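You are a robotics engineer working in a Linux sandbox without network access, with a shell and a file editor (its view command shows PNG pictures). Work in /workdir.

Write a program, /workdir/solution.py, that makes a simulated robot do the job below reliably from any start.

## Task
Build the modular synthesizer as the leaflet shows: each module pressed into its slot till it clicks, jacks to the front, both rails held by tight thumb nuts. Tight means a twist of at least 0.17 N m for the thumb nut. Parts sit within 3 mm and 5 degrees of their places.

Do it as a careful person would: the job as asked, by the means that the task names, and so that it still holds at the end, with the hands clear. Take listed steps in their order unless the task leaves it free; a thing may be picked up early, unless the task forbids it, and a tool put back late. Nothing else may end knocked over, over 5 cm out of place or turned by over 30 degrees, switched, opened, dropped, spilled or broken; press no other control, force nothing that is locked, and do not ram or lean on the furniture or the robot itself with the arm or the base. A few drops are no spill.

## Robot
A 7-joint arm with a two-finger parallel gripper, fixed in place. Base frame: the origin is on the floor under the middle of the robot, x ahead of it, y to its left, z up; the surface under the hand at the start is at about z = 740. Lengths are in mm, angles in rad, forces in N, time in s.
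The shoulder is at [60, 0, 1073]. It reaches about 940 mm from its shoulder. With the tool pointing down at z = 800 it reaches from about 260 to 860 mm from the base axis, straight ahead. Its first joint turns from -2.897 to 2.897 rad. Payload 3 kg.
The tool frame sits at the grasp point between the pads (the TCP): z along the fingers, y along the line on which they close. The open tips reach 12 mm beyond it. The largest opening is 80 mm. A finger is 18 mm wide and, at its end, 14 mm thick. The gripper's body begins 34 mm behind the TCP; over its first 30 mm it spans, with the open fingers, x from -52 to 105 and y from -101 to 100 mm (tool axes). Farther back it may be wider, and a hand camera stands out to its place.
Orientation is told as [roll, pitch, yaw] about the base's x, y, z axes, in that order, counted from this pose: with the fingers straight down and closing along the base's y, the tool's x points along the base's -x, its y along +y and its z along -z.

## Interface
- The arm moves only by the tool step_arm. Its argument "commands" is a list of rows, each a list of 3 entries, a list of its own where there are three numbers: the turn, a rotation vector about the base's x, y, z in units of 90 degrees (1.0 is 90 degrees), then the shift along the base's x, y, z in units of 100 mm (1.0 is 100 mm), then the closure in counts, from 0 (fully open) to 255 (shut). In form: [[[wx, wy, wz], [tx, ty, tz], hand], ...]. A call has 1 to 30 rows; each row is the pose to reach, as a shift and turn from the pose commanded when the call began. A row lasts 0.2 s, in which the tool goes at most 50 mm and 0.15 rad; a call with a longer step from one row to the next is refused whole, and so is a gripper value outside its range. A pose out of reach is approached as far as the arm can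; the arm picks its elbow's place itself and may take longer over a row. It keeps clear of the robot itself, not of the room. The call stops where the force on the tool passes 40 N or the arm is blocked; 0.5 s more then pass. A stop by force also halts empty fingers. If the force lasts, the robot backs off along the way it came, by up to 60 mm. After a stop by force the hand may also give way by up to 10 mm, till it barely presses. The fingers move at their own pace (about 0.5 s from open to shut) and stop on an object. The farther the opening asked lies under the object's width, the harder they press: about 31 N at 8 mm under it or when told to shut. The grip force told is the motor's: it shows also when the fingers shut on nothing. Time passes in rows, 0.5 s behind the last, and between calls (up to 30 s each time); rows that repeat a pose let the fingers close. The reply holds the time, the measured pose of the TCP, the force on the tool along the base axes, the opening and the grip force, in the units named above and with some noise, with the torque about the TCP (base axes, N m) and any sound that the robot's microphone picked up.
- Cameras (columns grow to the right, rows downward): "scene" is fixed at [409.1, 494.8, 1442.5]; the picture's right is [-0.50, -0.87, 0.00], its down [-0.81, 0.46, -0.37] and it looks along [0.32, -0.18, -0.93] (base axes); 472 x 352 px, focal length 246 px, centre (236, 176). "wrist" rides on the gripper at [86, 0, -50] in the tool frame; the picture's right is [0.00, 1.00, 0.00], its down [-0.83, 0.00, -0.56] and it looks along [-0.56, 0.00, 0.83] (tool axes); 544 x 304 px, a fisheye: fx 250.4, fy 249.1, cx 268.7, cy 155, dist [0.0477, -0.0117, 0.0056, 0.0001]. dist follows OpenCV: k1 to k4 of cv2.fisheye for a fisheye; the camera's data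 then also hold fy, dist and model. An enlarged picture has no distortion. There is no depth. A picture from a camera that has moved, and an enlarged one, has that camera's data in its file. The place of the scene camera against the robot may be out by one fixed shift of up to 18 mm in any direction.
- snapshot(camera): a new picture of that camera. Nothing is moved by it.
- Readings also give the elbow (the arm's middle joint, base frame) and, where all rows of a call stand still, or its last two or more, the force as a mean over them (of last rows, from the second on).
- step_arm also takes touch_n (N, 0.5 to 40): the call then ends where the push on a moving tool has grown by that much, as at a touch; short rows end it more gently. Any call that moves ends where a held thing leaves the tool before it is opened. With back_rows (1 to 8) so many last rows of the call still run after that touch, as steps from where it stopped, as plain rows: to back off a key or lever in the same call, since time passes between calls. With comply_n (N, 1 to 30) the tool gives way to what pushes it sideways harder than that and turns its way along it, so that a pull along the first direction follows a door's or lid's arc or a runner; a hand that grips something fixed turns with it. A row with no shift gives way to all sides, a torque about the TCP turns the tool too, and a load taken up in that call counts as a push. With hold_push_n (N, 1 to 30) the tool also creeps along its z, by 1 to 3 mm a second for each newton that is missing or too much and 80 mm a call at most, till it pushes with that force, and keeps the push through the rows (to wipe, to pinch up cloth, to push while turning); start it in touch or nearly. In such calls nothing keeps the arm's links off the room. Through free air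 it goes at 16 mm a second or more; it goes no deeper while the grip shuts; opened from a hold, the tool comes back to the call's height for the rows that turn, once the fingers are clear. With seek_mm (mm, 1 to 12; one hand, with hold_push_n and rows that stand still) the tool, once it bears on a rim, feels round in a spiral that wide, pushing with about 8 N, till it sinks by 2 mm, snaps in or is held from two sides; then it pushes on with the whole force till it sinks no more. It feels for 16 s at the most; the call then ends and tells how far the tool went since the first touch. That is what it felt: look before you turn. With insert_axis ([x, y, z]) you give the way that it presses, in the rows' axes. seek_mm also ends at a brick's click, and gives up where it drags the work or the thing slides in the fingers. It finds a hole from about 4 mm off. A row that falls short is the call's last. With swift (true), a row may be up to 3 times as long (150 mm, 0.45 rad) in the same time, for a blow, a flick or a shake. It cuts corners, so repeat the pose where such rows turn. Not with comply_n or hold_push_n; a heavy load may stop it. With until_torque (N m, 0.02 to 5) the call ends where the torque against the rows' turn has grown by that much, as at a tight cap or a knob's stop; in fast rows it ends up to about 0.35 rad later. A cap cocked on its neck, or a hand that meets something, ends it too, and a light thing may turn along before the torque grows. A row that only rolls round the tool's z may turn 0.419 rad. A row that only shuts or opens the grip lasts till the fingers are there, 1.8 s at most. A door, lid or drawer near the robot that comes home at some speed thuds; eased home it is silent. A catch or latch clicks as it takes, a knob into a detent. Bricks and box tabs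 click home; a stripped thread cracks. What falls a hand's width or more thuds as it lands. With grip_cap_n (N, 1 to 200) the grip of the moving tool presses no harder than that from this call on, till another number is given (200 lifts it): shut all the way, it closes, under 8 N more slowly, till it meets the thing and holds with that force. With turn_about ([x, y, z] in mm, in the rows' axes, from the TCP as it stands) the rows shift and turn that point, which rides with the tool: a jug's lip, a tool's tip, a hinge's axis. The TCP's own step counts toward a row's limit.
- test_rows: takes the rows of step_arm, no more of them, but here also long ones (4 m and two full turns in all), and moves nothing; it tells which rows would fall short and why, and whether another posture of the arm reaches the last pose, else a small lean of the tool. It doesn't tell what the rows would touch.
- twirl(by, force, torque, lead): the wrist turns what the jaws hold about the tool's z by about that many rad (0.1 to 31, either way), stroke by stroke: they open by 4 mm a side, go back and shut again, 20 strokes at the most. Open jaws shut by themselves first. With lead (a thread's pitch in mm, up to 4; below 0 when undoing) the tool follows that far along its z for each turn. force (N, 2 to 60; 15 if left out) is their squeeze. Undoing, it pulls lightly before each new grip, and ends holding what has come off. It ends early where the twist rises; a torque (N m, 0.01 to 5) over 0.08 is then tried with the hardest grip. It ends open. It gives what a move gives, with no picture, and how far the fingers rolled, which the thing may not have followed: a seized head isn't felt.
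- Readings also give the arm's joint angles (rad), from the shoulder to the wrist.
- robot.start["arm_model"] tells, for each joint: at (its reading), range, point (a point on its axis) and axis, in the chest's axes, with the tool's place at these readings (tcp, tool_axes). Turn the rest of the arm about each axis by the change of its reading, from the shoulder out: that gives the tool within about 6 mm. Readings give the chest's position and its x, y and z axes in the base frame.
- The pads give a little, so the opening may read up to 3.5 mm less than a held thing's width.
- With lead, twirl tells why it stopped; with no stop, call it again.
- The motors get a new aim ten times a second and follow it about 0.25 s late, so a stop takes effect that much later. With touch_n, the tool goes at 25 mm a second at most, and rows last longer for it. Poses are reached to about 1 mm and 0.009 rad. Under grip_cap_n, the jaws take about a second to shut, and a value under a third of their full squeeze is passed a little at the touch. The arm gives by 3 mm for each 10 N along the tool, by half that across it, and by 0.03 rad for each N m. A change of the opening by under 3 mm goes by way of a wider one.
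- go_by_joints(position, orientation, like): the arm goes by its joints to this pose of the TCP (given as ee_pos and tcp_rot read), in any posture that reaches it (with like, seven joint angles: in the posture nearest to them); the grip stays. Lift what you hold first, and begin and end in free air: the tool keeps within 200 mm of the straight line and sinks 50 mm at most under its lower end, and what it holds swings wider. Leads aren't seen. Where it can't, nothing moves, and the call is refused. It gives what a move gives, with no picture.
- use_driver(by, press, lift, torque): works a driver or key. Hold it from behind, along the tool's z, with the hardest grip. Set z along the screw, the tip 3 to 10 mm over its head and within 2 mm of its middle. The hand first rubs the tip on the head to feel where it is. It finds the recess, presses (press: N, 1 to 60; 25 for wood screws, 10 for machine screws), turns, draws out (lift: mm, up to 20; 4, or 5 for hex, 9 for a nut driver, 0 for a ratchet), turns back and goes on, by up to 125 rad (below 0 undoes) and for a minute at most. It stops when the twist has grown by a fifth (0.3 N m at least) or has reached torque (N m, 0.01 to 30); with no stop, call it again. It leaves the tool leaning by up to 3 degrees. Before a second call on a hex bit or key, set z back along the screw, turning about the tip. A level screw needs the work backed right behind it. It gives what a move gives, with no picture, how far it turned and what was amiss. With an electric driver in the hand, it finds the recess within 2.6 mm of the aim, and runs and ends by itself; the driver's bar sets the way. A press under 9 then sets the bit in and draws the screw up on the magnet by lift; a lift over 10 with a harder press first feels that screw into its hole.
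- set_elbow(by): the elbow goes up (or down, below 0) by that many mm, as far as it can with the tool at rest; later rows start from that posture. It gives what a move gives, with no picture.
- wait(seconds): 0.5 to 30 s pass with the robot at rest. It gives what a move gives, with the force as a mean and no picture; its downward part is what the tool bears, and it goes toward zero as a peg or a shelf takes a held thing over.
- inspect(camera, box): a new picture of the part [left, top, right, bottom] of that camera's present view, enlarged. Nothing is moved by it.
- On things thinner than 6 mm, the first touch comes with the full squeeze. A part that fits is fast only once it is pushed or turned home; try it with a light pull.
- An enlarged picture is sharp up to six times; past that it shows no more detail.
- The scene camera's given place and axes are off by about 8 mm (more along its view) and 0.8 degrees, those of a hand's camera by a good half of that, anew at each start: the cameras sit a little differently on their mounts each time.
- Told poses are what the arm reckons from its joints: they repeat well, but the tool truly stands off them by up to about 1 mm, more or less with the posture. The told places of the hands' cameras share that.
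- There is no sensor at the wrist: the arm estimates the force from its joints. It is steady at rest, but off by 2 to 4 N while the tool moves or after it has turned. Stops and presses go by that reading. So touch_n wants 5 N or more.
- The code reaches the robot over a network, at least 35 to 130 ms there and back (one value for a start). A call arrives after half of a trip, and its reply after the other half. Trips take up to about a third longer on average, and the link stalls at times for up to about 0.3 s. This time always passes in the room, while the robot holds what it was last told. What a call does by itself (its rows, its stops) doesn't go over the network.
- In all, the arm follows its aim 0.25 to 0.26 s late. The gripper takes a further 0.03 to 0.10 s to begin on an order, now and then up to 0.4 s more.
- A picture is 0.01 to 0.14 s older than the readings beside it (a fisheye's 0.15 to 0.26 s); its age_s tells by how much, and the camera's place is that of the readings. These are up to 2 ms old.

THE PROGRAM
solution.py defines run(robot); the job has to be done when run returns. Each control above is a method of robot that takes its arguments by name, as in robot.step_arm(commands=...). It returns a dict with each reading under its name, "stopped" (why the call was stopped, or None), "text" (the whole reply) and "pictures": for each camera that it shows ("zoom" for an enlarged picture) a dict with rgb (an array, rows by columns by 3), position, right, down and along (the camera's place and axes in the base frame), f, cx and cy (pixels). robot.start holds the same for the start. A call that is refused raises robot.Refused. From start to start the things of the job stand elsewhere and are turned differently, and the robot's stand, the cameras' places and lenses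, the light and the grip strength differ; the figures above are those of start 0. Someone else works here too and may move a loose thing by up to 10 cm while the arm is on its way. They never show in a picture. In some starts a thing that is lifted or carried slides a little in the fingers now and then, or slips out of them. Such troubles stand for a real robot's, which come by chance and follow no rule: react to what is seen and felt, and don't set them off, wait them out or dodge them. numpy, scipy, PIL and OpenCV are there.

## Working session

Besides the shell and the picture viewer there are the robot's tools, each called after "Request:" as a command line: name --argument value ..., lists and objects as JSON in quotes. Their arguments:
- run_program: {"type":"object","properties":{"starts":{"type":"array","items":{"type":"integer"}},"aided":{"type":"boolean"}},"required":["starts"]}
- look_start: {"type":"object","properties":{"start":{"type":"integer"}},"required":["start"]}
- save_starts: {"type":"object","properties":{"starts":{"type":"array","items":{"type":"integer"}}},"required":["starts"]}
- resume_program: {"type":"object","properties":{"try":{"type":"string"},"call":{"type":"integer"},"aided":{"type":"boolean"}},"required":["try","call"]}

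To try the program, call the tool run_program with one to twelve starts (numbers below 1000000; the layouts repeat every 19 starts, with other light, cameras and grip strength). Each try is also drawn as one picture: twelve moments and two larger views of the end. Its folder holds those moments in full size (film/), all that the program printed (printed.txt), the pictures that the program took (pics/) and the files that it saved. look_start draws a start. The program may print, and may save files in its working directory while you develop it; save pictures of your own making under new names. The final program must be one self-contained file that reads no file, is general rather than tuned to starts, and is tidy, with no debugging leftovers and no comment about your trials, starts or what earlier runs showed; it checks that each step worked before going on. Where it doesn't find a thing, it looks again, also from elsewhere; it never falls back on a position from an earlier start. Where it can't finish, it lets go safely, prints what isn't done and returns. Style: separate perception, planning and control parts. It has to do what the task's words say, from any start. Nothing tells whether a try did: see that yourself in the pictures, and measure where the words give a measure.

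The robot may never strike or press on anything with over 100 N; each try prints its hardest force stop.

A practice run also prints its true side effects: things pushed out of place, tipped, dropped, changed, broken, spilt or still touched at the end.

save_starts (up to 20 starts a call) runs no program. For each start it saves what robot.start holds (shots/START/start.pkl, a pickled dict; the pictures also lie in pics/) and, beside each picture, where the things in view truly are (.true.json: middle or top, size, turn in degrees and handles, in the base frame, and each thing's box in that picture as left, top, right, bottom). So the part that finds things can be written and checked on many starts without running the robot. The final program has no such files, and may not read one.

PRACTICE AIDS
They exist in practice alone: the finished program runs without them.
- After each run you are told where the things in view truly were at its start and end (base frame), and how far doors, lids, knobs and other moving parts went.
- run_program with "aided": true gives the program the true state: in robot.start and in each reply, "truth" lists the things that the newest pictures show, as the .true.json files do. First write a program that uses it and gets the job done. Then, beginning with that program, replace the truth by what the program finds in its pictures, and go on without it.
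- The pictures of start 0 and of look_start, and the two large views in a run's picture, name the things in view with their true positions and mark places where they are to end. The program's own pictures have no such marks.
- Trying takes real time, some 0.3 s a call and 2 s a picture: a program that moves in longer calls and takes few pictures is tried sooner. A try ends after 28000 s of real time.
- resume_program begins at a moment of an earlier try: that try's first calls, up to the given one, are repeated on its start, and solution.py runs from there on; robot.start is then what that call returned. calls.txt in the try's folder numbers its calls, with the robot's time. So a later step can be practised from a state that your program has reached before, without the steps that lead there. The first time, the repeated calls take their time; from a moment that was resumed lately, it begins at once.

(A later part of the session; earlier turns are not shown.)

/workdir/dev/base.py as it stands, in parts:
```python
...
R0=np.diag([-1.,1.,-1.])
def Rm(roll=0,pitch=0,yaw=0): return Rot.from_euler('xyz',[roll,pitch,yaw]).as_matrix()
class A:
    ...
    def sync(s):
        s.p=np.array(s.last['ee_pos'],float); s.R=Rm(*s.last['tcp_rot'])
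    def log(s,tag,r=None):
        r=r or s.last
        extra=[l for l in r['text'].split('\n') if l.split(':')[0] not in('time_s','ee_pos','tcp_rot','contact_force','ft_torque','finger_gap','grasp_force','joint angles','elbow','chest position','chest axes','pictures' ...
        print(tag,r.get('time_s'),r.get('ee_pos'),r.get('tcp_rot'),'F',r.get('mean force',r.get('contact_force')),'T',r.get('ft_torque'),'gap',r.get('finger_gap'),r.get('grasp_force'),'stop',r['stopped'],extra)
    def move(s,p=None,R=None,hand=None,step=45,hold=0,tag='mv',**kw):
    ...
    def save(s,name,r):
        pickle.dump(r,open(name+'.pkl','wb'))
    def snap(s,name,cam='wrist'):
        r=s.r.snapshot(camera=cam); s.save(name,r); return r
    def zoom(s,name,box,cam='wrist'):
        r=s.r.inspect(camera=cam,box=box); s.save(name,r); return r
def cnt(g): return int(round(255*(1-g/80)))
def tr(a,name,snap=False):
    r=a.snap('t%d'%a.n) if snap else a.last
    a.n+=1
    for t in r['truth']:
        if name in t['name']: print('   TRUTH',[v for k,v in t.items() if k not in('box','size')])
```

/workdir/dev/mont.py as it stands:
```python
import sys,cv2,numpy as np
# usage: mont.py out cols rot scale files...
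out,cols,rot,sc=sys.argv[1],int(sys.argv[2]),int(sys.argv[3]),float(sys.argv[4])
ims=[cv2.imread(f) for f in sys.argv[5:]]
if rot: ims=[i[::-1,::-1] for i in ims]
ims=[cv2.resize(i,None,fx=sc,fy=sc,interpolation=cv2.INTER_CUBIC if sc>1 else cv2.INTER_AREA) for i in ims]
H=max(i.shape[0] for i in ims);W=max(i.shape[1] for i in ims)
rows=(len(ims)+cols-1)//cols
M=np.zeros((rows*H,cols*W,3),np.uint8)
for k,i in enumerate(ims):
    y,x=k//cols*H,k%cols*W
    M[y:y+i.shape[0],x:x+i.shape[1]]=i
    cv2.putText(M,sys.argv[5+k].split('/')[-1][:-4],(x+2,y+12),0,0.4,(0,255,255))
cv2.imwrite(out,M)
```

```bash
cd /workdir; sed -E "s/stop None//; s/ T \[[^]]*\]//; s/\['stops so[^]]*\]//" runs/005_start4/printed.txt | cut -c1-230 | head -24; grep -n -A8 "1.57" runs/005_start4/printed.txt | cut -c1-250| head -14
```

```text
mv 90.9 [612.0, 436.2, 880.1] [-0.005, -0.002, 0.051] F [1.8, -1.6, 0.5] gap 39.7 0.1  []
mv 92.1 [612.6, 436.2, 835.2] [-0.002, -0.002, 0.05] F [2.05, -1.39, 0.11] gap 39.7 0.2  []
mv 94.0 [612.6, 436.2, 811.1] [-0.002, -0.002, 0.05] F [1.2, 0.04, 1.44] gap 39.7 0.1  []
grip 95.8 [612.6, 436.2, 811.2] [-0.002, -0.002, 0.05] F [0.42, -0.3, 1.46] gap 19.7 23.1  []
mv 97.3 [612.0, 435.3, 895.1] [-0.003, 0.0, 0.05] F [1.2, -1.2, -1.8] gap 19.7 23.3  []
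mv 100.1 [682.1, 179.1, 895.4] [-0.002, 0.001, 0.0] F [0.8, -0.44, -0.74] gap 19.7 23.5  []
mv 101.8 [682.4, 179.3, 866.2] [-0.002, 0.001, 0.0] F [1.53, 0.03, -0.27] gap 19.7 23.0  []
mv 104.4 [682.6, 179.7, 824.1] [-0.002, 0.001, 0.0] F [2.6, -0.6, -0.4] gap 19.7 23.0  []
mv 106.3 [682.6, 180.0, 819.3] [-0.002, 0.0, 0.001] F [-5.67, -3.24, 14.46] gap 19.7 22.8  ['heard: snap']
open 108.3 [682.9, 180.1, 819.2] [-0.002, 0.0, 0.001] F [0.97, -0.38, 1.21] gap 25.7 0.2  []
mv 109.9 [682.1, 179.3, 880.0] [-0.002, 0.0, 0.001] F [1.2, -0.7, -0.8] gap 25.7 0.1  []
   TRUTH ['filter module', [682.0, 180.0, 794.0], -90.0, 0, [762.0, 826.0]]
mv 111.5 [630.6, 359.4, 879.8] [-0.003, -0.002, 0.0] F [2.6, -1.3, 0.2] gap 39.7 0.1  []
mv 112.6 [630.2, 360.4, 835.0] [0.0, 0.0, 0.002] F [1.53, -1.09, 0.16] gap 39.7 0.1  []
mv 114.6 [630.9, 359.7, 811.0] [-0.002, 0.0, 0.002] F [1.52, -0.94, 1.61] gap 39.7 0.1  []
grip 116.3 [630.8, 360.0, 811.0] [-0.002, 0.0, 0.002] F [1.17, -1.14, 1.55] gap 19.7 22.6  []
mv 118.4 [630.5, 359.8, 895.7] [-0.002, 0.0, 0.002] F [2.3, -1.8, -0.8] gap 0.0 18.1 stop stopped in row 5: the held thing left the tool; the commanded pose is now the measured one ['stopped in row 5: the held thing left the tool;
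mv 119.2 [631.4, 358.8, 895.4] [-0.002, -0.002, 0.0] F [0.6, -0.6, 2.5] gap 0.0 17.7 stop stopped in row 1: the held thing left the tool; the commanded pose is now the measured one ['stopped in row 1: the held thing left the tool;
mv 124.9 [681.0, 141.6, 865.7] [-0.002, 0.0, 0.002] F [0.62, 0.36, 0.23] gap 0.0 18.1  []
mv 127.5 [681.1, 141.1, 823.9] [-0.002, 0.0, 0.002] F [0.8, 0.0, 1.3] gap 0.0 18.2  []
mv 129.4 [681.4, 141.1, 812.2] [-0.002, 0.0, 0.002] F [0.09, -0.88, 1.14] gap 0.0 18.0  []
open 135.6 [681.4, 141.1, 812.2] [-0.002, 0.0, 0.002] F [0.7, -1.26, 2.13] gap 5.7 0.1  []
mv 137.1 [681.1, 141.4, 879.8] [-0.002, 0.0, 0.002] F [1.1, -0.9, -0.3] gap 26.0 0.0  ['heard: pop']
   TRUTH ['envelope module', [630.0, 331.0, 786.0], -90.0, 48, [751.0, 822.0]]
49:mv 179.9 [556.5, 160.2, 878.6] [0.0, 0.0, 1.572] F [0.64, -4.35, 1.58] T [0.6, 0.08, 0.03] gap 30.5 0.0 stop None ['stops so far: 4, the hardest at 44 N']
50:mv 181.3 [556.6, 160.3, 794.0] [-0.002, 0.0, 1.571] F [0.49, -4.1, 0.57] T [0.66, 0.03, 0.02] gap 30.5 0.1 stop None ['stops so far: 4, the hardest at 44 N']
51:mv 183.5 [556.5, 161.0, 780.2] [-0.04, -0.007, 1.576] F [-4.58, -3.79, 14.54] T [0.67, -1.04, -0.01] gap 30.5 0.0 stop None ['heard: snap', 'stops so far: 4, the hardest at 44 N']
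52:grip 185.2 [556.2, 161.2, 779.8] [-0.042, -0.005, 1.576] F [-5.71, -4.25, 14.71] T [0.77, -1.04, 0.14] gap 15.3 23.2 stop None ['stops so far: 4, the hardest at 44 N']
53:mv 187.4 [555.9, 160.0, 858.4] [-0.002, 0.002, 1.574] F [0.71, -4.36, 1.11] T [0.59, 0.02, -0.04] gap 15.3 23.0 stop None ['stops so far: 4, the hardest at 44 N']
54-   TRUTH ['clamp rail', [556.0, 159.0, 845.0], -90.0, 2, [839.0, 850.0]]
55-   TRUTH ['clamp rail', [508.0, 160.0, 766.0], -90.0, 0, [762.0, 770.0]]
56:mv 189.2 [672.8, 159.1, 858.0] [0.007, 0.003, 1.571] F [0.6, -4.5, 0.2] T [0.61, 0.07, -0.09] gap 0.0 18.3 stop stopped in row 7: the held thing left the tool; the commanded pose is now the measured one ['stops so far: 4, the hardest at 44 N', 'st
57:mv 193.7 [747.4, 159.7, 846.0] [0.005, 0.004, 1.571] F [0.59, -3.73, 2.0] T [0.61, 0.18, 0.19] gap 0.0 18.2 stop None ['stops so far: 4, the hardest at 44 N']
58-   TRUTH ['clamp rail', [577.0, 158.0, 792.0], -112.0, 150, [755.0, 829.0]]
59-   TRUTH ['clamp rail', [508.0, 160.0, 766.0], -90.0, 0, [762.0, 770.0]]
60:z840 195.4 [747.4, 159.6, 841.3] [0.005, 0.004, 1.571] F [-0.38, -4.56, 2.57] T [0.63, -0.05, 0.1] gap 0.0 18.2 stop None ['stops so far: 4, the hardest at 44 N']
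61:z836 196.9 [747.5, 159.5, 836.6] [0.005, 0.004, 1.571] F [0.29, -3.96, 3.31] T [0.59, 0.06, 0.1] gap 0.0 17.9 stop None ['stops so far: 4, the hardest at 44 N']
62:z830 198.5 [747.3, 159.4, 830.8] [0.005, 0.004, 1.571] F [-0.55, -4.26, 1.95] T [0.58, -0.19, 0.13] gap 0.0 18.2 stop None ['stops so far: 4, the hardest at 44 N']
```

View /workdir/runs/005_start4/film.png

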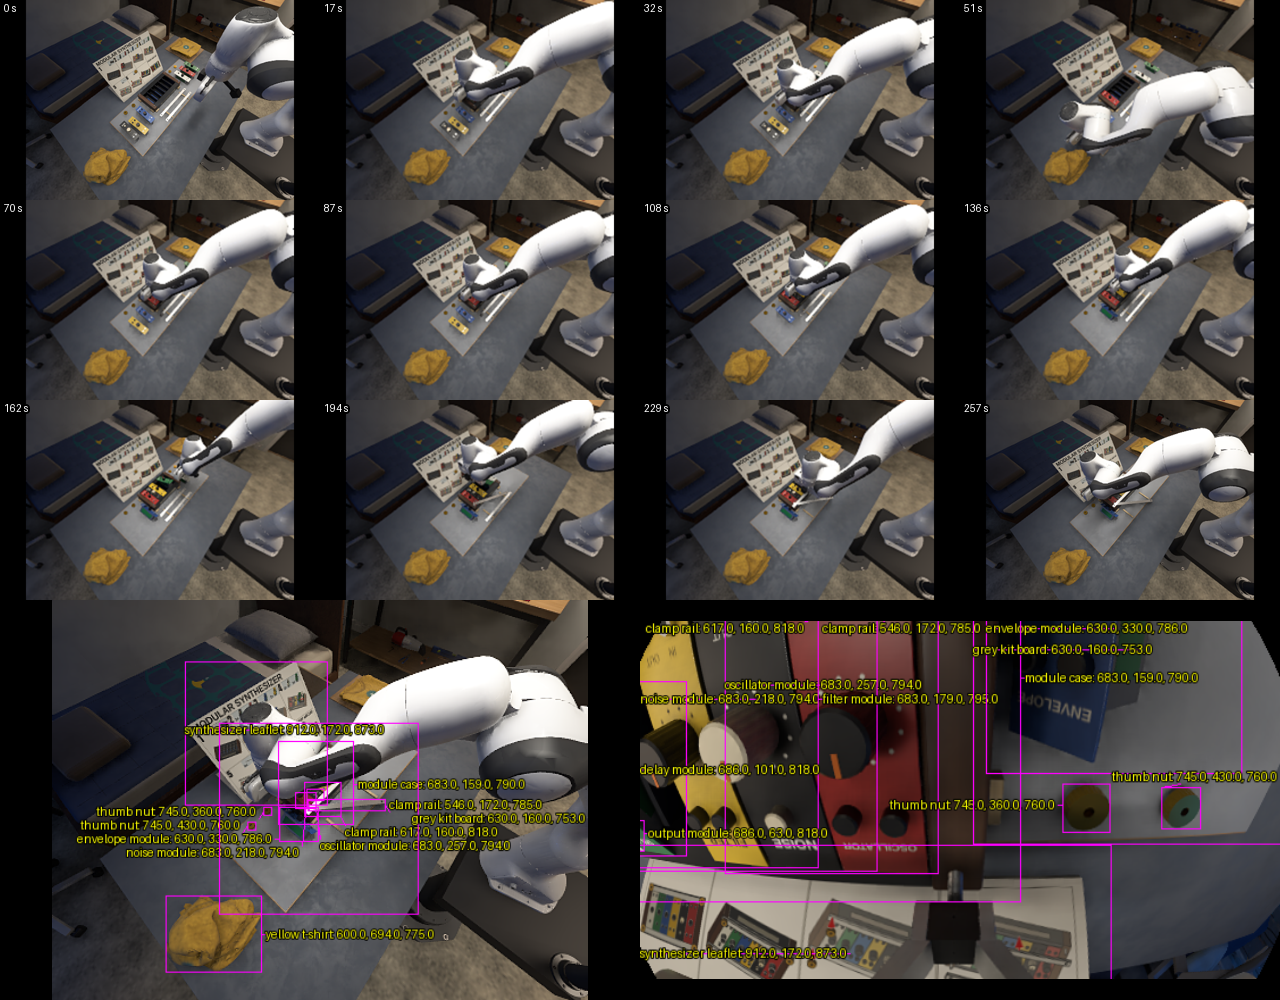

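```bash
cd /workdir; sed -E "s/stop None//; s/\['stops so[^]]*\]//" runs/005_start4/printed.txt | cut -c1-200 | sed -n '30,36p'; grep -n "\[74[0-9.]*, 3[56]" runs/005_start4/printed.txt | grep -v TRUTH | cut -c1-160
cat dev/base.py > solution.py; cat >> solution.py <<'E'
def run(robot):
    a=A(robot)
    c=robot.start['pictures']['scene']
    P=np.array([480,250,1100.])
    v=P-c['position']; v/=np.linalg.norm(v)
    def shot(n):
        q=P+a.R@R0@[20,0,-70]-c['position']; z=q@c['along']
        u=c['cx']+c['f']*(q@c['right'])/z; w=c['cy']+c['f']*(q@c['down'])/z
        h=c['f']*170/z
        r=robot.inspect(camera='scene',box=[int(max(0,u-h)),int(max(0,w-h)),int(min(471,u+h)),int(min(351,w+h))]); r['pose']=a.last; a.save(n,r)
    az=np.arctan2(v[1],v[0])
    for i,(yaw,g) in enumerate([(az,80),(az+np.pi/2,80),(az+np.pi,20),(az+np.pi*0.75,20)]):
        ax=np.array([-np.sin(az),np.cos(az),0])
        a.move(P,Rm(0,0,yaw),hand=cnt(g),hold=2)
        a.move(P,Rot.from_rotvec(ax*0.75).as_matrix()@Rm(0,0,yaw),hold=2)
        shot('g%d'%i)
        a.move(P,Rm(0,0,yaw))
E
```

```text
mv 148.5 [681.4, 102.7, 895.1] [-0.002, 0.0, 0.002] F [2.11, -1.27, -0.29] T [0.18, 0.06, -0.19] gap 19.7 23.1  []
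mv 150.2 [682.3, 102.1, 868.7] [0.0, 0.002, 0.0] F [2.18, -0.27, 5.42] T [0.0, 0.43, -0.03] gap 19.7 23.0  []
mv 152.6 [692.1, 101.2, 851.3] [0.005, -0.019, -0.002] F [1.5, -0.4, 0.6] T [0.07, 0.03, -0.1] gap 19.6 22.9 stop stopped in row 10: the force on the tool passed its limit at 44 N (the readings are fr
mv 155.0 [693.2, 101.8, 851.0] [0.003, -0.035, -0.002] F [2.7, -0.6, 3.2] T [0.17, 0.12, -0.16] gap 19.6 22.9 stop stopped in row 10: the force on the tool passed its limit at 44 N (the readings are f
open 156.4 [693.7, 101.0, 850.9] [0.005, -0.033, -0.002] F [2.39, -1.3, 4.26] T [-0.01, 0.31, -0.08] gap 25.6 0.3  
mv 157.5 [681.5, 101.2, 878.6] [0.005, -0.033, -0.002] F [0.7, -1.2, 0.0] T [0.18, 0.12, -0.06] gap 25.6 0.0  
   TRUTH ['delay module', [687.0, 102.0, 824.0], -91.0, 25, [767.0, 882.0]]
96:mv 238.0 [744.2, 359.9, 880.6] [-0.003, 0.002, -0.002] F [0.83, 0.38, -0.02] T [0.01, 0.23, -0.1] gap 39.5 0.0 stop None ['stops so far: 4, the hardest at 44
97:mv 239.2 [743.8, 360.2, 792.0] [-0.007, 0.007, -0.004] F [-2.18, 2.49, 12.21] T [0.08, 0.03, -0.09] gap 39.5 0.2 stop stopped in row 4: the force on the tool
98:mv 241.4 [747.3, 357.8, 788.3] [-0.059, -0.023, -0.03] F [-10.71, -7.24, 33.84] T [-2.0, -0.43, -0.95] gap 39.5 0.1 stop None ['stops so far: 5, the hardest 
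99:grip 243.3 [747.3, 357.8, 788.1] [-0.061, -0.021, -0.03] F [-10.08, -6.69, 34.16] T [-2.09, -0.4, -1.0] gap 0.0 16.3 stop None ['stops so far: 5, the hardest
100:mv 245.7 [745.1, 359.4, 860.8] [-0.005, 0.007, -0.002] F [1.26, -0.75, -0.21] T [0.11, 0.11, -0.08] gap 0.0 15.8 stop None ['stops so far: 5, the hardest at
```

Request:
run_program --starts '[14]' --aided true

```text
start 14: the program ran to its end; ended at 29 s after 16 calls; force stops 0; side effects: none; picture: runs/006_start14/film.png
truly, at the start (base frame, mm): clamp rail middle [506.0, 260.0, 766.0], turned -90.0 degrees; clamp rail middle [458.0, 260.0, 766.0], turned -90.0 degrees; oscillator module middle [580.0, -5.0, 786.0], turned -90.0 degrees; noise module middle [580.0, 590.0, 786.0], turned -90.0 degrees; filter module middle [580.0, 525.0, 786.0], turned -90.0 degrees; envelope module middle [580.0, 460.0, 786.0], turned -90.0 degrees; delay module middle [580.0, -70.0, 786.0], turned -90.0 degrees; output module middle [580.0, 60.0, 786.0], turned -90.0 degrees; thumb nut middle [707.0, 524.0, 760.0], turned 155.0 degrees; thumb nut middle [695.0, 460.0, 760.0], turned -90.0 degrees; thumb nut middle [695.0, 60.0, 760.0], turned -90.0 degrees; thumb nut middle [695.0, -10.0, 760.0], turned -90.0 degrees; module case middle [632.0, 260.0, 790.0], turned -90.0 degrees; grey kit board middle [580.0, 260.0, 753.0], turned -90.0 degrees
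truly, at the end (base frame, mm): clamp rail middle [506.0, 260.0, 766.0], turned -90.0 degrees; clamp rail middle [458.0, 260.0, 766.0], turned -90.0 degrees; oscillator module middle [580.0, -5.0, 786.0], turned -90.0 degrees; noise module middle [580.0, 590.0, 786.0], turned -90.0 degrees; filter module middle [580.0, 525.0, 786.0], turned -90.0 degrees; envelope module middle [580.0, 460.0, 786.0], turned -90.0 degrees; delay module middle [580.0, -70.0, 786.0], turned -90.0 degrees; output module middle [580.0, 60.0, 786.0], turned -90.0 degrees; thumb nut middle [707.0, 524.0, 760.0], turned 155.0 degrees; thumb nut middle [695.0, 460.0, 760.0], turned -90.0 degrees; thumb nut middle [695.0, 60.0, 760.0], turned -90.0 degrees; thumb nut middle [695.0, -10.0, 760.0], turned -90.0 degrees; module case middle [632.0, 260.0, 790.0], turned -90.0 degrees; grey kit board middle [580.0, 260.0, 753.0], turned -90.0 degrees
mv 3.0 [480.4, 249.9, 1099.5] [-0.003, 0.0, -1.283] F [3.56, -2.33, 0.5] T [0.47, 0.34, -0.19] gap 79.9 0.1 stop None []
mv 5.2 [480.5, 249.7, 1099.8] [-0.004, 0.749, -1.284] F [2.86, 0.61, 0.08] T [0.17, 0.3, -0.06] gap 79.9 0.1 stop None []
mv 7.1 [480.6, 249.4, 1100.3] [0.005, 0.0, -1.29] F [2.3, -1.3, -0.6] T [0.27, 0.38, -0.28] gap 79.9 0.0 stop None []
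mv 10.5 [480.0, 249.8, 1099.8] [0.0, -0.002, 0.288] F [-0.36, -0.36, -1.18] T [0.05, 0.14, 0.06] gap 79.9 0.0 stop None []
mv 12.7 [480.2, 249.5, 1099.6] [0.749, 0.002, 0.288] F [-0.46, 0.65, -1.25] T [0.09, 0.13, 0.05] gap 79.9 0.1 stop None []
mv 14.8 [480.7, 250.1, 1100.6] [-0.002, -0.003, 0.283] F [0.5, 0.0, -0.5] T [0.03, 0.18, -0.01] gap 79.9 0.0 stop None []
mv 18.2 [480.3, 250.0, 1099.9] [0.002, 0.002, 1.854] F [-1.86, 1.34, -1.98] T [-0.27, -0.07, 0.24] gap 19.7 0.1 stop None []
mv 20.4 [480.1, 249.5, 1099.7] [-0.002, -0.751, 1.857] F [-3.74, -0.96, -1.9] T [0.04, -0.16, -0.06] gap 19.7 0.1 stop None []
mv 22.4 [480.4, 249.5, 1099.5] [-0.002, 0.002, 1.853] F [-3.9, 1.4, -3.5] T [-0.24, -0.28, 0.19] gap 19.7 0.0 stop None []
mv 24.6 [480.0, 249.8, 1099.4] [-0.003, 0.001, 1.068] F [-1.2, 0.95, -1.79] T [-0.24, 0.1, 0.0] gap 19.7 0.1 stop None []
mv 26.8 [480.2, 249.4, 1099.8] [0.583, -0.504, 0.918] F [-3.27, -0.48, -1.18] T [0.02, -0.22, -0.12] gap 19.7 0.1 stop None []
mv 28.7 [480.8, 249.5, 1100.5] [0.002, -0.003, 1.068] F [-2.0, -0.6, -1.4] T [0.06, -0.13, 0.08] gap 19.7 0.0 stop None []
```

```bash
cd /workdir; cat > /tmp/g.py <<'E'
import sys; sys.path.insert(0,'dev')
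from base import *
ims=[]
for i in range(4):
    r=pickle.load(open(f'runs/006_start14/g{i}.pkl','rb')); c=r['pictures']['zoom']; p=r['pose']
    R=Rm(*p['tcp_rot'])@R0; t=np.array(p['ee_pos'])
    ax=[[1,0,0],[0,1,0],[1,0,0],[.707,-.707,0]][i]
    s=2.5
    u,v=np.meshgrid(np.arange(-150,150,1/s),np.arange(-250,40,1/s))
    X=(u[...,None]*np.array(ax)+v[...,None]*np.array([0,0,1]))@R.T+t-c['position']
    z=X@c['along']
    im=cv2.remap(c['rgb'],(c['cx']+c['f']*(X@c['right'])/z).astype('f4'),(c['cy']+c['f']*(X@c['down'])/z).astype('f4'),cv2.INTER_CUBIC)
    im=(255*(im/255)**0.6).astype('u1')
    for k in range(-150,150,50): cv2.line(im,(int((k+150)*s),0),(int((k+150)*s),2000),(0,255,0)); cv2.putText(im,str(k),(int((k+150)*s),12),0,.4,(255,255,0))
    for k in range(-250,40,50): cv2.line(im,(0,int((k+250)*s)),(2000,int((k+250)*s)),(0,255,0)); cv2.putText(im,str(k),(0,int((k+250)*s)),0,.4,(255,255,0))
    ims.append(im)
cv2.imwrite('/tmp/a.png',np.vstack([np.hstack(ims[:2]),np.hstack(ims[2:])])[...,::-1])
E
python3 /tmp/g.py
```

```text
(no output)
```

View /tmp/a.png

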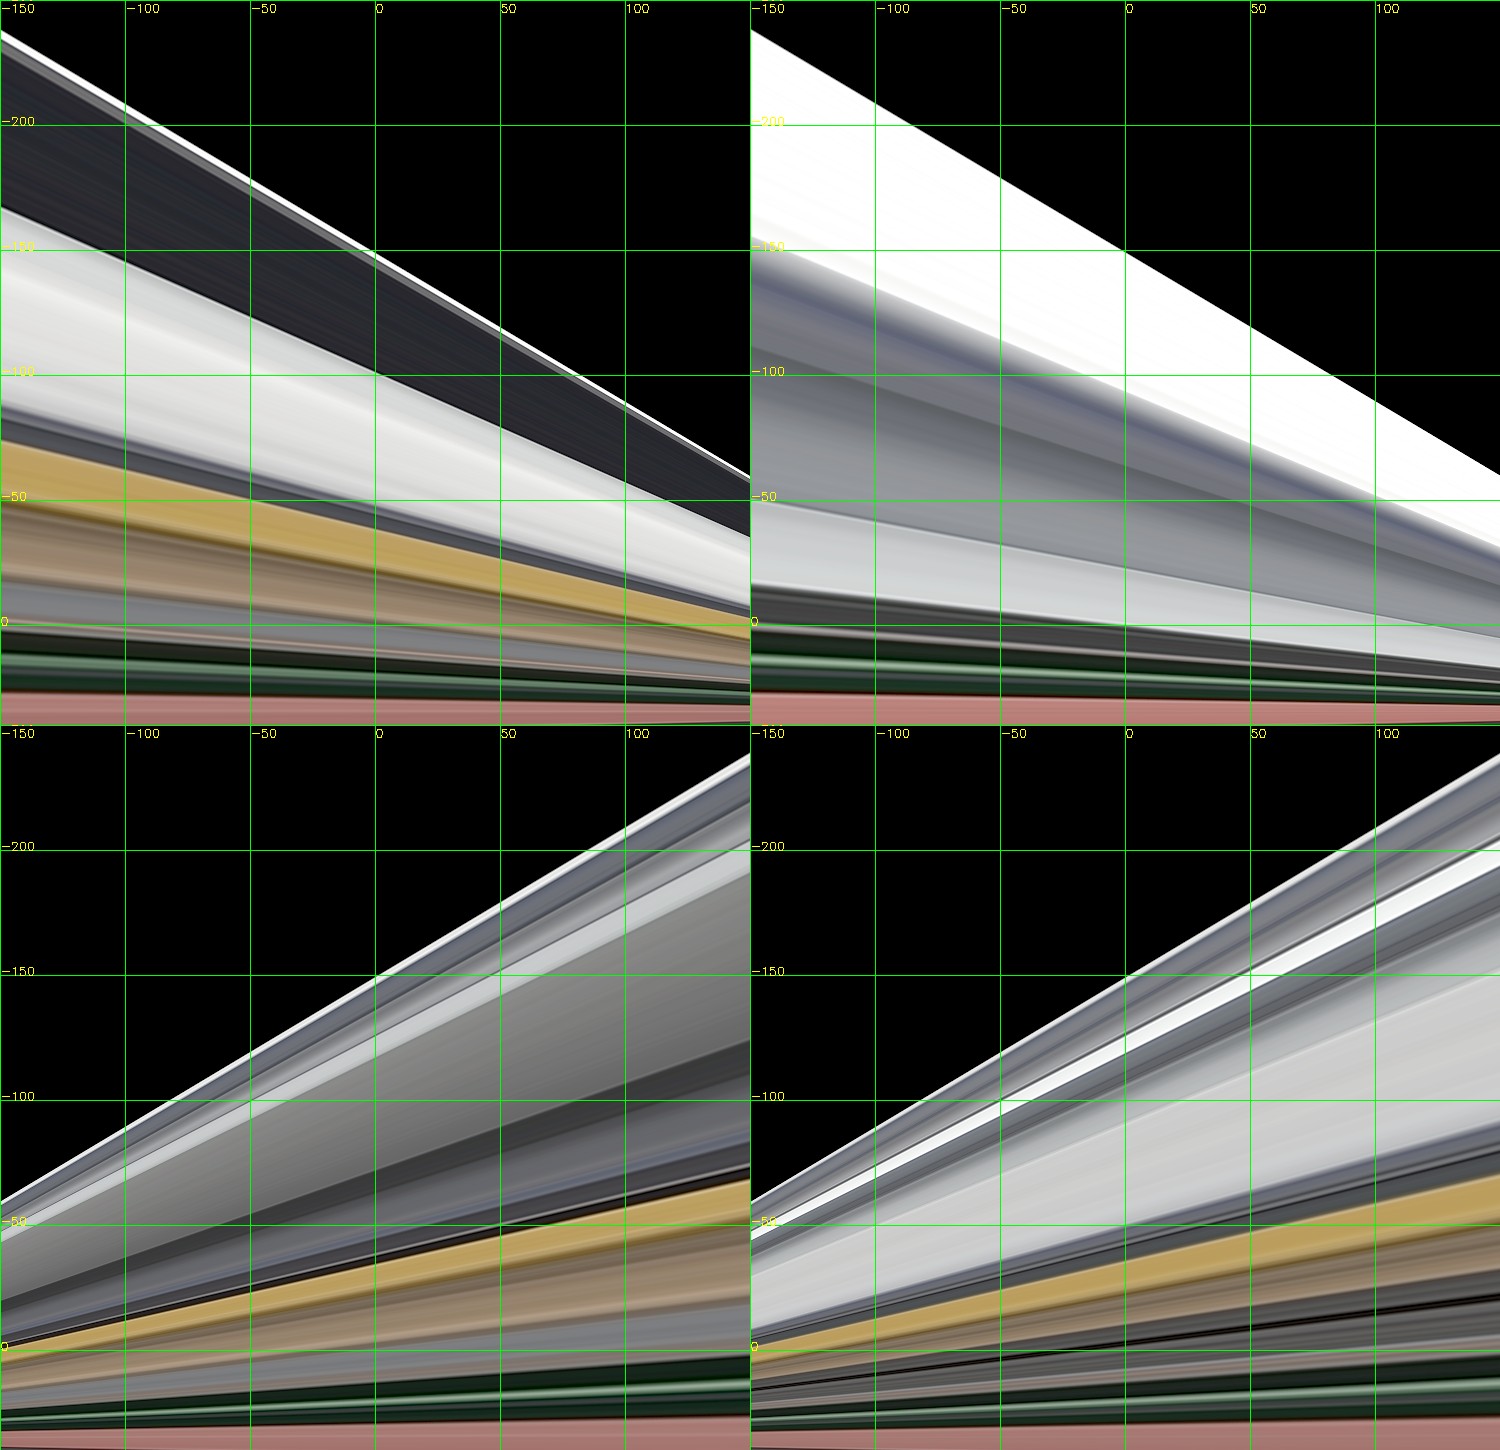

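```bash
cd /workdir; sed -i 's/ax=\[\[1,0,0\],\[0,1,0\],\[1,0,0\],\[.707,-.707,0\]\]/ax=[[0,1,0],[1,0,0],[0,1,0],[.707,.707,0]]/; s/s=2.5/s=2.0/' /tmp/g.py; python3 /tmp/g.py
```

```text
(no output)
```

View /tmp/a.png

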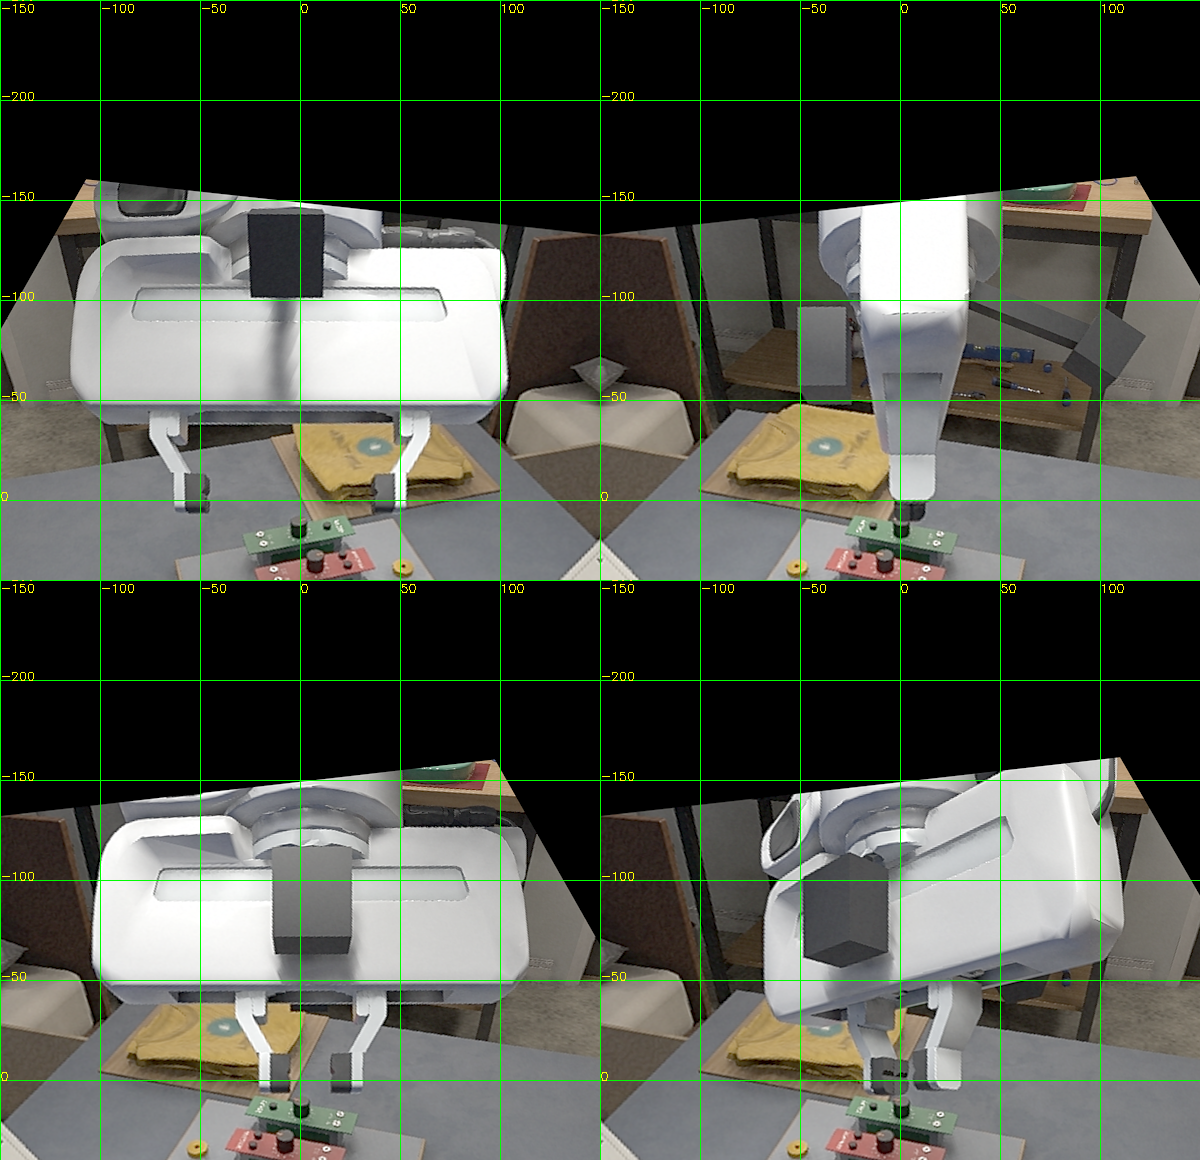

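```bash
cd /workdir; cat dev/base.py > solution.py; cat >> solution.py <<'E'
def run(robot):
    a=A(robot); a.hand=cnt(40)
    X,Y=632,260
    # off-centre knob grip
    a.move([583,-5,880],Rm(),hand=cnt(40)); a.move([583,-5,811],step=10,hold=3); a.move(hand=255,hold=3,tag='grip'); tr(a,'osc',True)
    a.move(hand=cnt(40),hold=3); a.move([583,-5,880])
    for k,(x,xs) in enumerate([(X-126,X+66)]):
        a.move([x,Y,880],Rm(0,0,np.pi/2),hand=cnt(30),hold=2)
        a.move([x,Y,795],hold=2)
        a.move([x,Y,773],step=6,hold=3); a.snap('ra')
        a.move(hand=255,hold=4,tag='grip')
        a.move([x,Y,850],step=15,hold=2)
        tr(a,'rail',True)
        a.move([xs,Y,850],step=25,hold=2)
        a.move([xs,Y,842],step=5,hold=3)
        tr(a,'rail',True); a.zoom('rb%d'%k,[0,100,200,300])
        for z in (838,836,830,824,820,818,816,814):
            r=a.move([xs,Y,z],step=3,hold=3,tag='z%d'%z)
            if r['stopped'] or r['contact_force'][2]>6: break
        tr(a,'rail',True)
        a.move(hand=cnt(22),hold=3,tag='open')
        a.move([xs,Y,880],step=15)
        tr(a,'rail',True)
    a.move([695,-10,880],Rm(0,0,0),hand=cnt(40),hold=2)
    a.move([695,-10,790],hold=2)
    a.move([695,-10,767.5],step=6,hold=3); a.zoom('na',[180,120,360,300])
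    a.move(hand=255,hold=4,tag='grip')
    a.move([695,-10,855],step=15,hold=2)
    tr(a,'nut',True); a.zoom('nb',[180,120,360,300])
    S=[X+66,Y-128.5]
    a.move(S+[855],step=25,hold=2)
    a.move(S+[845],step=5,hold=3); a.zoom('nc',[180,120,360,300])
    for z in (841,839,837,835,833):
        r=a.move(S+[z],step=3,hold=3,tag='z%d'%z)
        if r['stopped'] or r['contact_force'][2]>5: break
    tr(a,'nut',True); a.zoom('nd',[180,120,360,300])
    for i in range(3):
        a.last=robot.twirl(by=6.28,lead=1.0,torque=0.25); a.log('twirl')
        tr(a,'nut',True); a.zoom('ne',[180,120,360,300])
E
```

```text
(no output)
```

Request:
run_program --starts '[14]' --aided true

```text
start 14: the program ran to its end; ended at 151 s after 56 calls; force stops 0; side effects: none; picture: runs/007_start14/film.png
truly, at the start (base frame, mm): clamp rail middle [506.0, 260.0, 766.0], turned -90.0 degrees; clamp rail middle [458.0, 260.0, 766.0], turned -90.0 degrees; oscillator module middle [580.0, -5.0, 786.0], turned -90.0 degrees; noise module middle [580.0, 590.0, 786.0], turned -90.0 degrees; filter module middle [580.0, 525.0, 786.0], turned -90.0 degrees; envelope module middle [580.0, 460.0, 786.0], turned -90.0 degrees; delay module middle [580.0, -70.0, 786.0], turned -90.0 degrees; output module middle [580.0, 60.0, 786.0], turned -90.0 degrees; thumb nut middle [707.0, 524.0, 760.0], turned 155.0 degrees; thumb nut middle [695.0, 460.0, 760.0], turned -90.0 degrees; thumb nut middle [695.0, 60.0, 760.0], turned -90.0 degrees; thumb nut middle [695.0, -10.0, 760.0], turned -90.0 degrees; module case middle [632.0, 260.0, 790.0], turned -90.0 degrees; grey kit board middle [580.0, 260.0, 753.0], turned -90.0 degrees
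truly, at the end (base frame, mm): clamp rail middle [698.0, 260.0, 811.0], turned -90.0 degrees; clamp rail middle [458.0, 260.0, 766.0], turned -90.0 degrees; oscillator module middle [580.0, -5.0, 786.0], turned -90.0 degrees; noise module middle [580.0, 590.0, 786.0], turned -90.0 degrees; filter module middle [580.0, 525.0, 786.0], turned -90.0 degrees; envelope module middle [580.0, 460.0, 786.0], turned -90.0 degrees; delay module middle [580.0, -70.0, 786.0], turned -90.0 degrees; output module middle [580.0, 60.0, 786.0], turned -90.0 degrees; thumb nut middle [707.0, 524.0, 760.0], turned 155.0 degrees; thumb nut middle [695.0, 460.0, 760.0], turned -90.0 degrees; thumb nut middle [695.0, 60.0, 760.0], turned -90.0 degrees; thumb nut middle [698.0, 131.0, 824.0], turned -76.0 degrees; module case middle [632.0, 259.0, 790.0], turned -90.0 degrees; grey kit board middle [580.0, 260.0, 753.0], turned -90.0 degrees; synthesizer leaflet middle [866.0, 320.0, 873.0], turned -87.0 degrees; folded yellow t-shirt middle [763.0, -260.0, 777.0], turned -89.0 degrees
.0]]
mv 54.6 [698.2, 131.7, 854.9] [0.004, 0.0, 0.002] F [1.0, -0.87, -2.24] T [0.25, 0.11, -0.08] gap 24.1 40.5 stop None []
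mv 56.2 [698.0, 131.6, 844.3] [0.004, 0.0, 0.002] F [0.64, 0.32, 0.4] T [0.14, 0.18, -0.05] gap 24.1 39.9 stop None []
z841 57.9 [697.8, 131.8, 840.7] [0.004, 0.0, 0.002] F [-0.07, 0.46, -0.53] T [-0.09, -0.03, 0.04] gap 24.1 40.3 stop None []
z839 59.3 [697.8, 131.5, 838.6] [0.004, 0.0, 0.002] F [0.77, 0.18, -0.87] T [0.12, 0.17, 0.22] gap 24.1 39.9 stop None []
z837 60.8 [697.9, 131.9, 836.5] [0.004, 0.0, 0.002] F [0.73, 0.59, -0.95] T [0.18, 0.07, 0.18] gap 24.1 40.2 stop None []
z835 62.1 [698.3, 132.0, 835.5] [0.004, 0.0, 0.002] F [-0.4, 1.61, -1.23] T [0.32, 0.19, 0.09] gap 24.1 40.3 stop None []
z833 63.5 [698.0, 132.0, 833.9] [0.007, 0.0, 0.002] F [-2.96, 0.99, 1.09] T [0.36, 0.04, 0.08] gap 24.1 39.8 stop None []
   TRUTH ['thumb nut', [707.0, 524.0, 760.0], 155.0, 0, [754.0, 767.0]]
   TRUTH ['thumb nut', [695.0, 460.0, 760.0], -90.0, 0, [754.0, 767.0]]
   TRUTH ['thumb nut', [695.0, 60.0, 760.0], -90.0, 0, [754.0, 767.0]]
   TRUTH ['thumb nut', [698.0, 131.0, 827.0], -90.0, 0, [821.0, 834.0]]
twirl 92.1 [698.2, 132.0, 833.7] [-0.002, 0.005, 0.001] F [-0.14, -0.19, -1.07] T [0.18, 0.02, -0.03] gap 38.4 0.0 stop None ['fingers rolled: 6.283', 'strokes: 4']
   TRUTH ['thumb nut', [707.0, 524.0, 760.0], 155.0, 0, [754.0, 767.0]]
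   TRUTH ['thumb nut', [695.0, 460.0, 760.0], -90.0, 0, [754.0, 767.0]]
   TRUTH ['thumb nut', [695.0, 60.0, 760.0], -90.0, 0, [754.0, 767.0]]
   TRUTH ['thumb nut', [698.0, 131.0, 826.0], -90.0, 0, [820.0, 833.0]]
twirl 121.8 [697.3, 132.0, 833.0] [-0.002, 0.009, 0.002] F [1.41, -0.71, -1.07] T [0.2, 0.13, -0.05] gap 38.4 0.0 stop None ['fingers rolled: 6.283', 'strokes: 4']
   TRUTH ['thumb nut', [707.0, 524.0, 760.0], 155.0, 0, [754.0, 767.0]]
   TRUTH ['thumb nut', [695.0, 460.0, 760.0], -90.0, 0, [754.0, 767.0]]
   TRUTH ['thumb nut', [695.0, 60.0, 760.0], -90.0, 0, [754.0, 767.0]]
   TRUTH ['thumb nut', [698.0, 131.0, 825.0], -89.0, 0, [819.0, 832.0]]
twirl 150.9 [697.6, 131.9, 832.7] [0.0, 0.009, -0.009] F [-0.65, -0.14, -1.99] T [0.16, -0.07, -0.04] gap 38.8 0.0 stop None ['fingers rolled: 6.283', 'strokes: 4']
   TRUTH ['thumb nut', [707.0, 524.0, 760.0], 155.0, 0, [754.0, 767.0]]
   TRUTH ['thumb nut', [695.0, 460.0, 760.0], -90.0, 0, [754.0, 767.0]]
   TRUTH ['thumb nut', [695.0, 60.0, 760.0], -90.0, 0, [754.0, 767.0]]
   TRUTH ['thumb nut', [698.0, 131.0, 824.0], -76.0, 0, [818.0, 831.0]]
```

```bash
cd /workdir; R=$(ls -d runs/*|tail -1); sed -E "s/stop None//; s/ T \[[^]]*\]//; s/\['stops so[^]]*\]//" $R/printed.txt | grep -v "760.0\]" | grep -v "766.0\]" | cut -c1-200 | head -42; python3 dev/mont.py /tmp/a.png 4 1 0.7 $R/pics/*zoom.png
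```

```text
mv 2.0 [582.9, -5.2, 879.7] [0.0, 0.002, 0.003] F [-1.0, -0.3, -1.3] gap 40.1 0.1  []
mv 4.6 [583.5, -5.1, 811.1] [-0.002, 0.0, 0.002] F [1.1, -0.26, 0.03] gap 40.1 0.0  []
grip 6.2 [583.6, -5.0, 811.2] [-0.002, 0.0, 0.002] F [1.23, 0.29, 0.09] gap 19.7 39.7  []
   TRUTH ['oscillator module', [580.0, -5.0, 786.0], -90.0, 1, [754.0, 818.0]]
mv 8.0 [583.6, -5.0, 811.2] [-0.002, 0.0, 0.002] F [1.22, 0.13, 0.13] gap 39.4 0.0  []
mv 8.9 [582.6, -5.3, 879.4] [-0.002, -0.002, 0.002] F [0.3, -1.4, -1.1] gap 39.4 0.0  []
mv 12.3 [506.4, 260.2, 879.9] [0.002, 0.002, 1.573] F [-3.58, 0.56, -2.03] gap 30.6 0.1  []
mv 13.8 [506.0, 259.5, 794.9] [0.0, 0.002, 1.571] F [-2.82, 0.75, -3.07] gap 30.6 0.1  []
mv 15.8 [505.9, 259.8, 772.7] [0.002, 0.002, 1.571] F [-1.73, -0.2, -2.52] gap 30.6 0.0  []
grip 17.7 [505.9, 259.7, 772.7] [0.002, 0.002, 1.571] F [-2.07, -0.25, -2.63] gap 15.3 40.1  []
mv 19.9 [506.1, 260.2, 850.0] [0.002, 0.002, 1.571] F [-3.05, 0.63, -4.72] gap 15.3 40.3  []
   TRUTH ['clamp rail', [506.0, 261.0, 843.0], -90.0, 0, [839.0, 847.0]]
mv 22.6 [698.0, 259.9, 850.0] [0.0, 0.002, 1.571] F [-3.75, 0.0, -3.48] gap 15.3 40.1  []
mv 24.2 [698.2, 260.0, 842.1] [0.0, 0.002, 1.571] F [-2.53, -0.81, -2.96] gap 15.3 39.8  []
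   TRUTH ['clamp rail', [698.0, 260.0, 835.0], -90.0, 0, [831.0, 839.0]]
z838 26.1 [697.9, 260.2, 838.0] [0.002, 0.002, 1.571] F [-3.57, -0.05, -2.71] gap 15.3 40.2  []
z836 27.5 [697.9, 260.0, 835.8] [0.0, 0.002, 1.571] F [-4.12, 0.08, -2.76] gap 15.3 40.0  []
z830 29.2 [697.9, 260.3, 830.0] [0.0, 0.002, 1.571] F [-2.66, 0.46, -1.89] gap 15.3 40.0  []
z824 30.8 [697.9, 260.2, 824.0] [0.0, 0.002, 1.571] F [-2.18, 0.04, -1.54] gap 15.3 39.6  []
z820 32.4 [698.0, 260.2, 819.4] [0.0, 0.002, 1.571] F [-3.04, 1.28, -2.45] gap 15.3 40.3  []
z818 33.8 [697.8, 260.2, 817.8] [0.0, 0.002, 1.571] F [-2.79, 1.6, -2.95] gap 15.3 40.0  []
z816 35.2 [698.0, 260.3, 817.5] [0.0, 0.002, 1.571] F [-3.11, 1.16, -0.35] gap 15.3 39.9  []
z814 36.6 [698.0, 260.3, 817.5] [0.0, 0.002, 1.571] F [-4.85, 0.28, 3.87] gap 15.3 40.3  []
   TRUTH ['clamp rail', [698.0, 260.0, 811.0], -90.0, 0, [807.0, 815.0]]
open 39.4 [697.8, 260.3, 817.6] [0.0, 0.002, 1.571] F [-3.18, 1.29, -3.03] gap 22.4 0.1  []
mv 41.0 [698.5, 259.9, 879.8] [0.002, 0.002, 1.571] F [-3.8, 0.4, -3.7] gap 22.4 0.1  []
   TRUTH ['clamp rail', [698.0, 260.0, 811.0], -90.0, 0, [807.0, 815.0]]
mv 44.5 [695.4, -10.1, 880.1] [0.004, 0.0, 0.0] F [0.97, 0.44, -1.61] gap 39.4 0.1  []
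mv 45.9 [695.3, -10.4, 789.7] [0.004, 0.0, 0.002] F [0.99, -0.92, -0.39] gap 39.4 0.1  []
mv 47.9 [695.2, -10.6, 767.4] [0.004, 0.0, 0.002] F [-0.01, -2.48, 0.89] gap 39.4 0.1  []
grip 49.9 [695.2, -10.6, 767.3] [0.004, 0.0, 0.002] F [-0.05, -2.36, 0.67] gap 24.1 40.1  []
mv 52.1 [695.0, -10.3, 854.3] [0.004, 0.0, 0.002] F [-0.03, -1.23, -1.63] gap 24.1 39.9  []
   TRUTH ['thumb nut', [695.0, -11.0, 847.0], -90.0, 0, [841.0, 854.0]]
mv 54.6 [698.2, 131.7, 854.9] [0.004, 0.0, 0.002] F [1.0, -0.87, -2.24] gap 24.1 40.5  []
mv 56.2 [698.0, 131.6, 844.3] [0.004, 0.0, 0.002] F [0.64, 0.32, 0.4] gap 24.1 39.9  []
z841 57.9 [697.8, 131.8, 840.7] [0.004, 0.0, 0.002] F [-0.07, 0.46, -0.53] gap 24.1 40.3  []
z839 59.3 [697.8, 131.5, 838.6] [0.004, 0.0, 0.002] F [0.77, 0.18, -0.87] gap 24.1 39.9  []
z837 60.8 [697.9, 131.9, 836.5] [0.004, 0.0, 0.002] F [0.73, 0.59, -0.95] gap 24.1 40.2  []
z835 62.1 [698.3, 132.0, 835.5] [0.004, 0.0, 0.002] F [-0.4, 1.61, -1.23] gap 24.1 40.3  []
z833 63.5 [698.0, 132.0, 833.9] [0.007, 0.0, 0.002] F [-2.96, 0.99, 1.09] gap 24.1 39.8  []
   TRUTH ['thumb nut', [698.0, 131.0, 827.0], -90.0, 0, [821.0, 834.0]]
twirl 92.1 [698.2, 132.0, 833.7] [-0.002, 0.005, 0.001] F [-0.14, -0.19, -1.07] gap 38.4 0.0  ['fingers rolled: 6.283', 'strokes: 4']
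```

View /tmp/a.png

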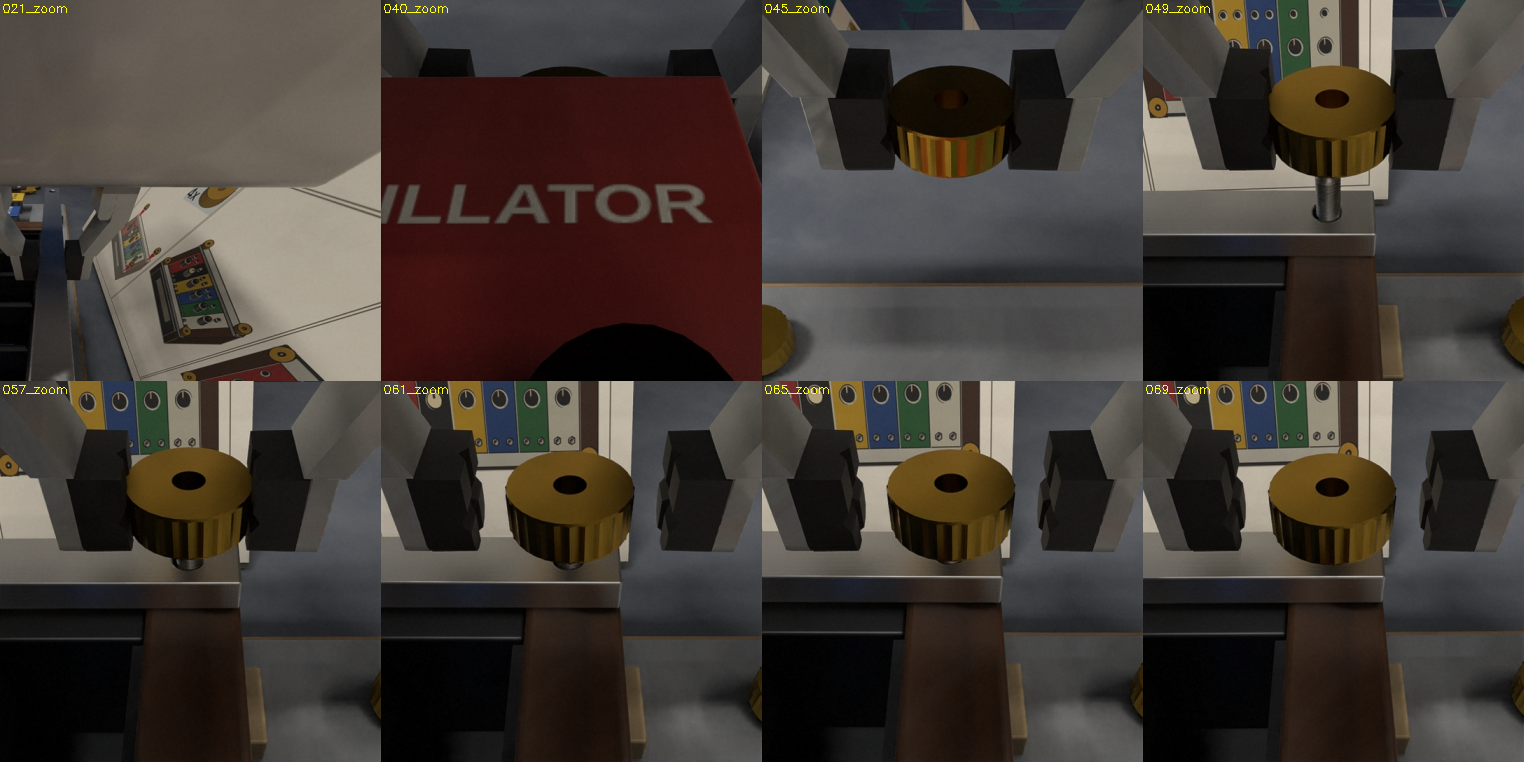

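```bash
cd /workdir; cat dev/base.py > solution.py; cat >> solution.py <<'E'
def nut(a):
    r=a.snap('x')
    for t in r['truth']:
        if ('nut' in t['name'] or 'case' in t['name'] or 'rail' in t['name']) and t['centre'][2]>780: print('   TRUTH',[v for k,v in t.items() if k not in('box','size')])
def run(robot):
    import time
    a=A(robot); a.hand=cnt(38)
    for i in range(2):
        t=time.time()
        a.last=robot.twirl(by=31,lead=1.0,torque=0.25); a.log('twirl'); print(time.time()-t)
        nut(a)
    a.sync()
    print(a.last['joint angles'])
    for i in range(2):
        a.last=robot.wait(seconds=2); a.log('wait')
    a.move(hand=255,hold=3)
    for i in range(2):
        a.last=robot.wait(seconds=2); a.log('wait')
    for i in range(8):
        a.move(R=Rm(0,0,-0.006)@a.R,hold=4,tag='turn')
    nut(a)
    a.move(hand=cnt(38),hold=3)
E
```

```text
(no output)
```

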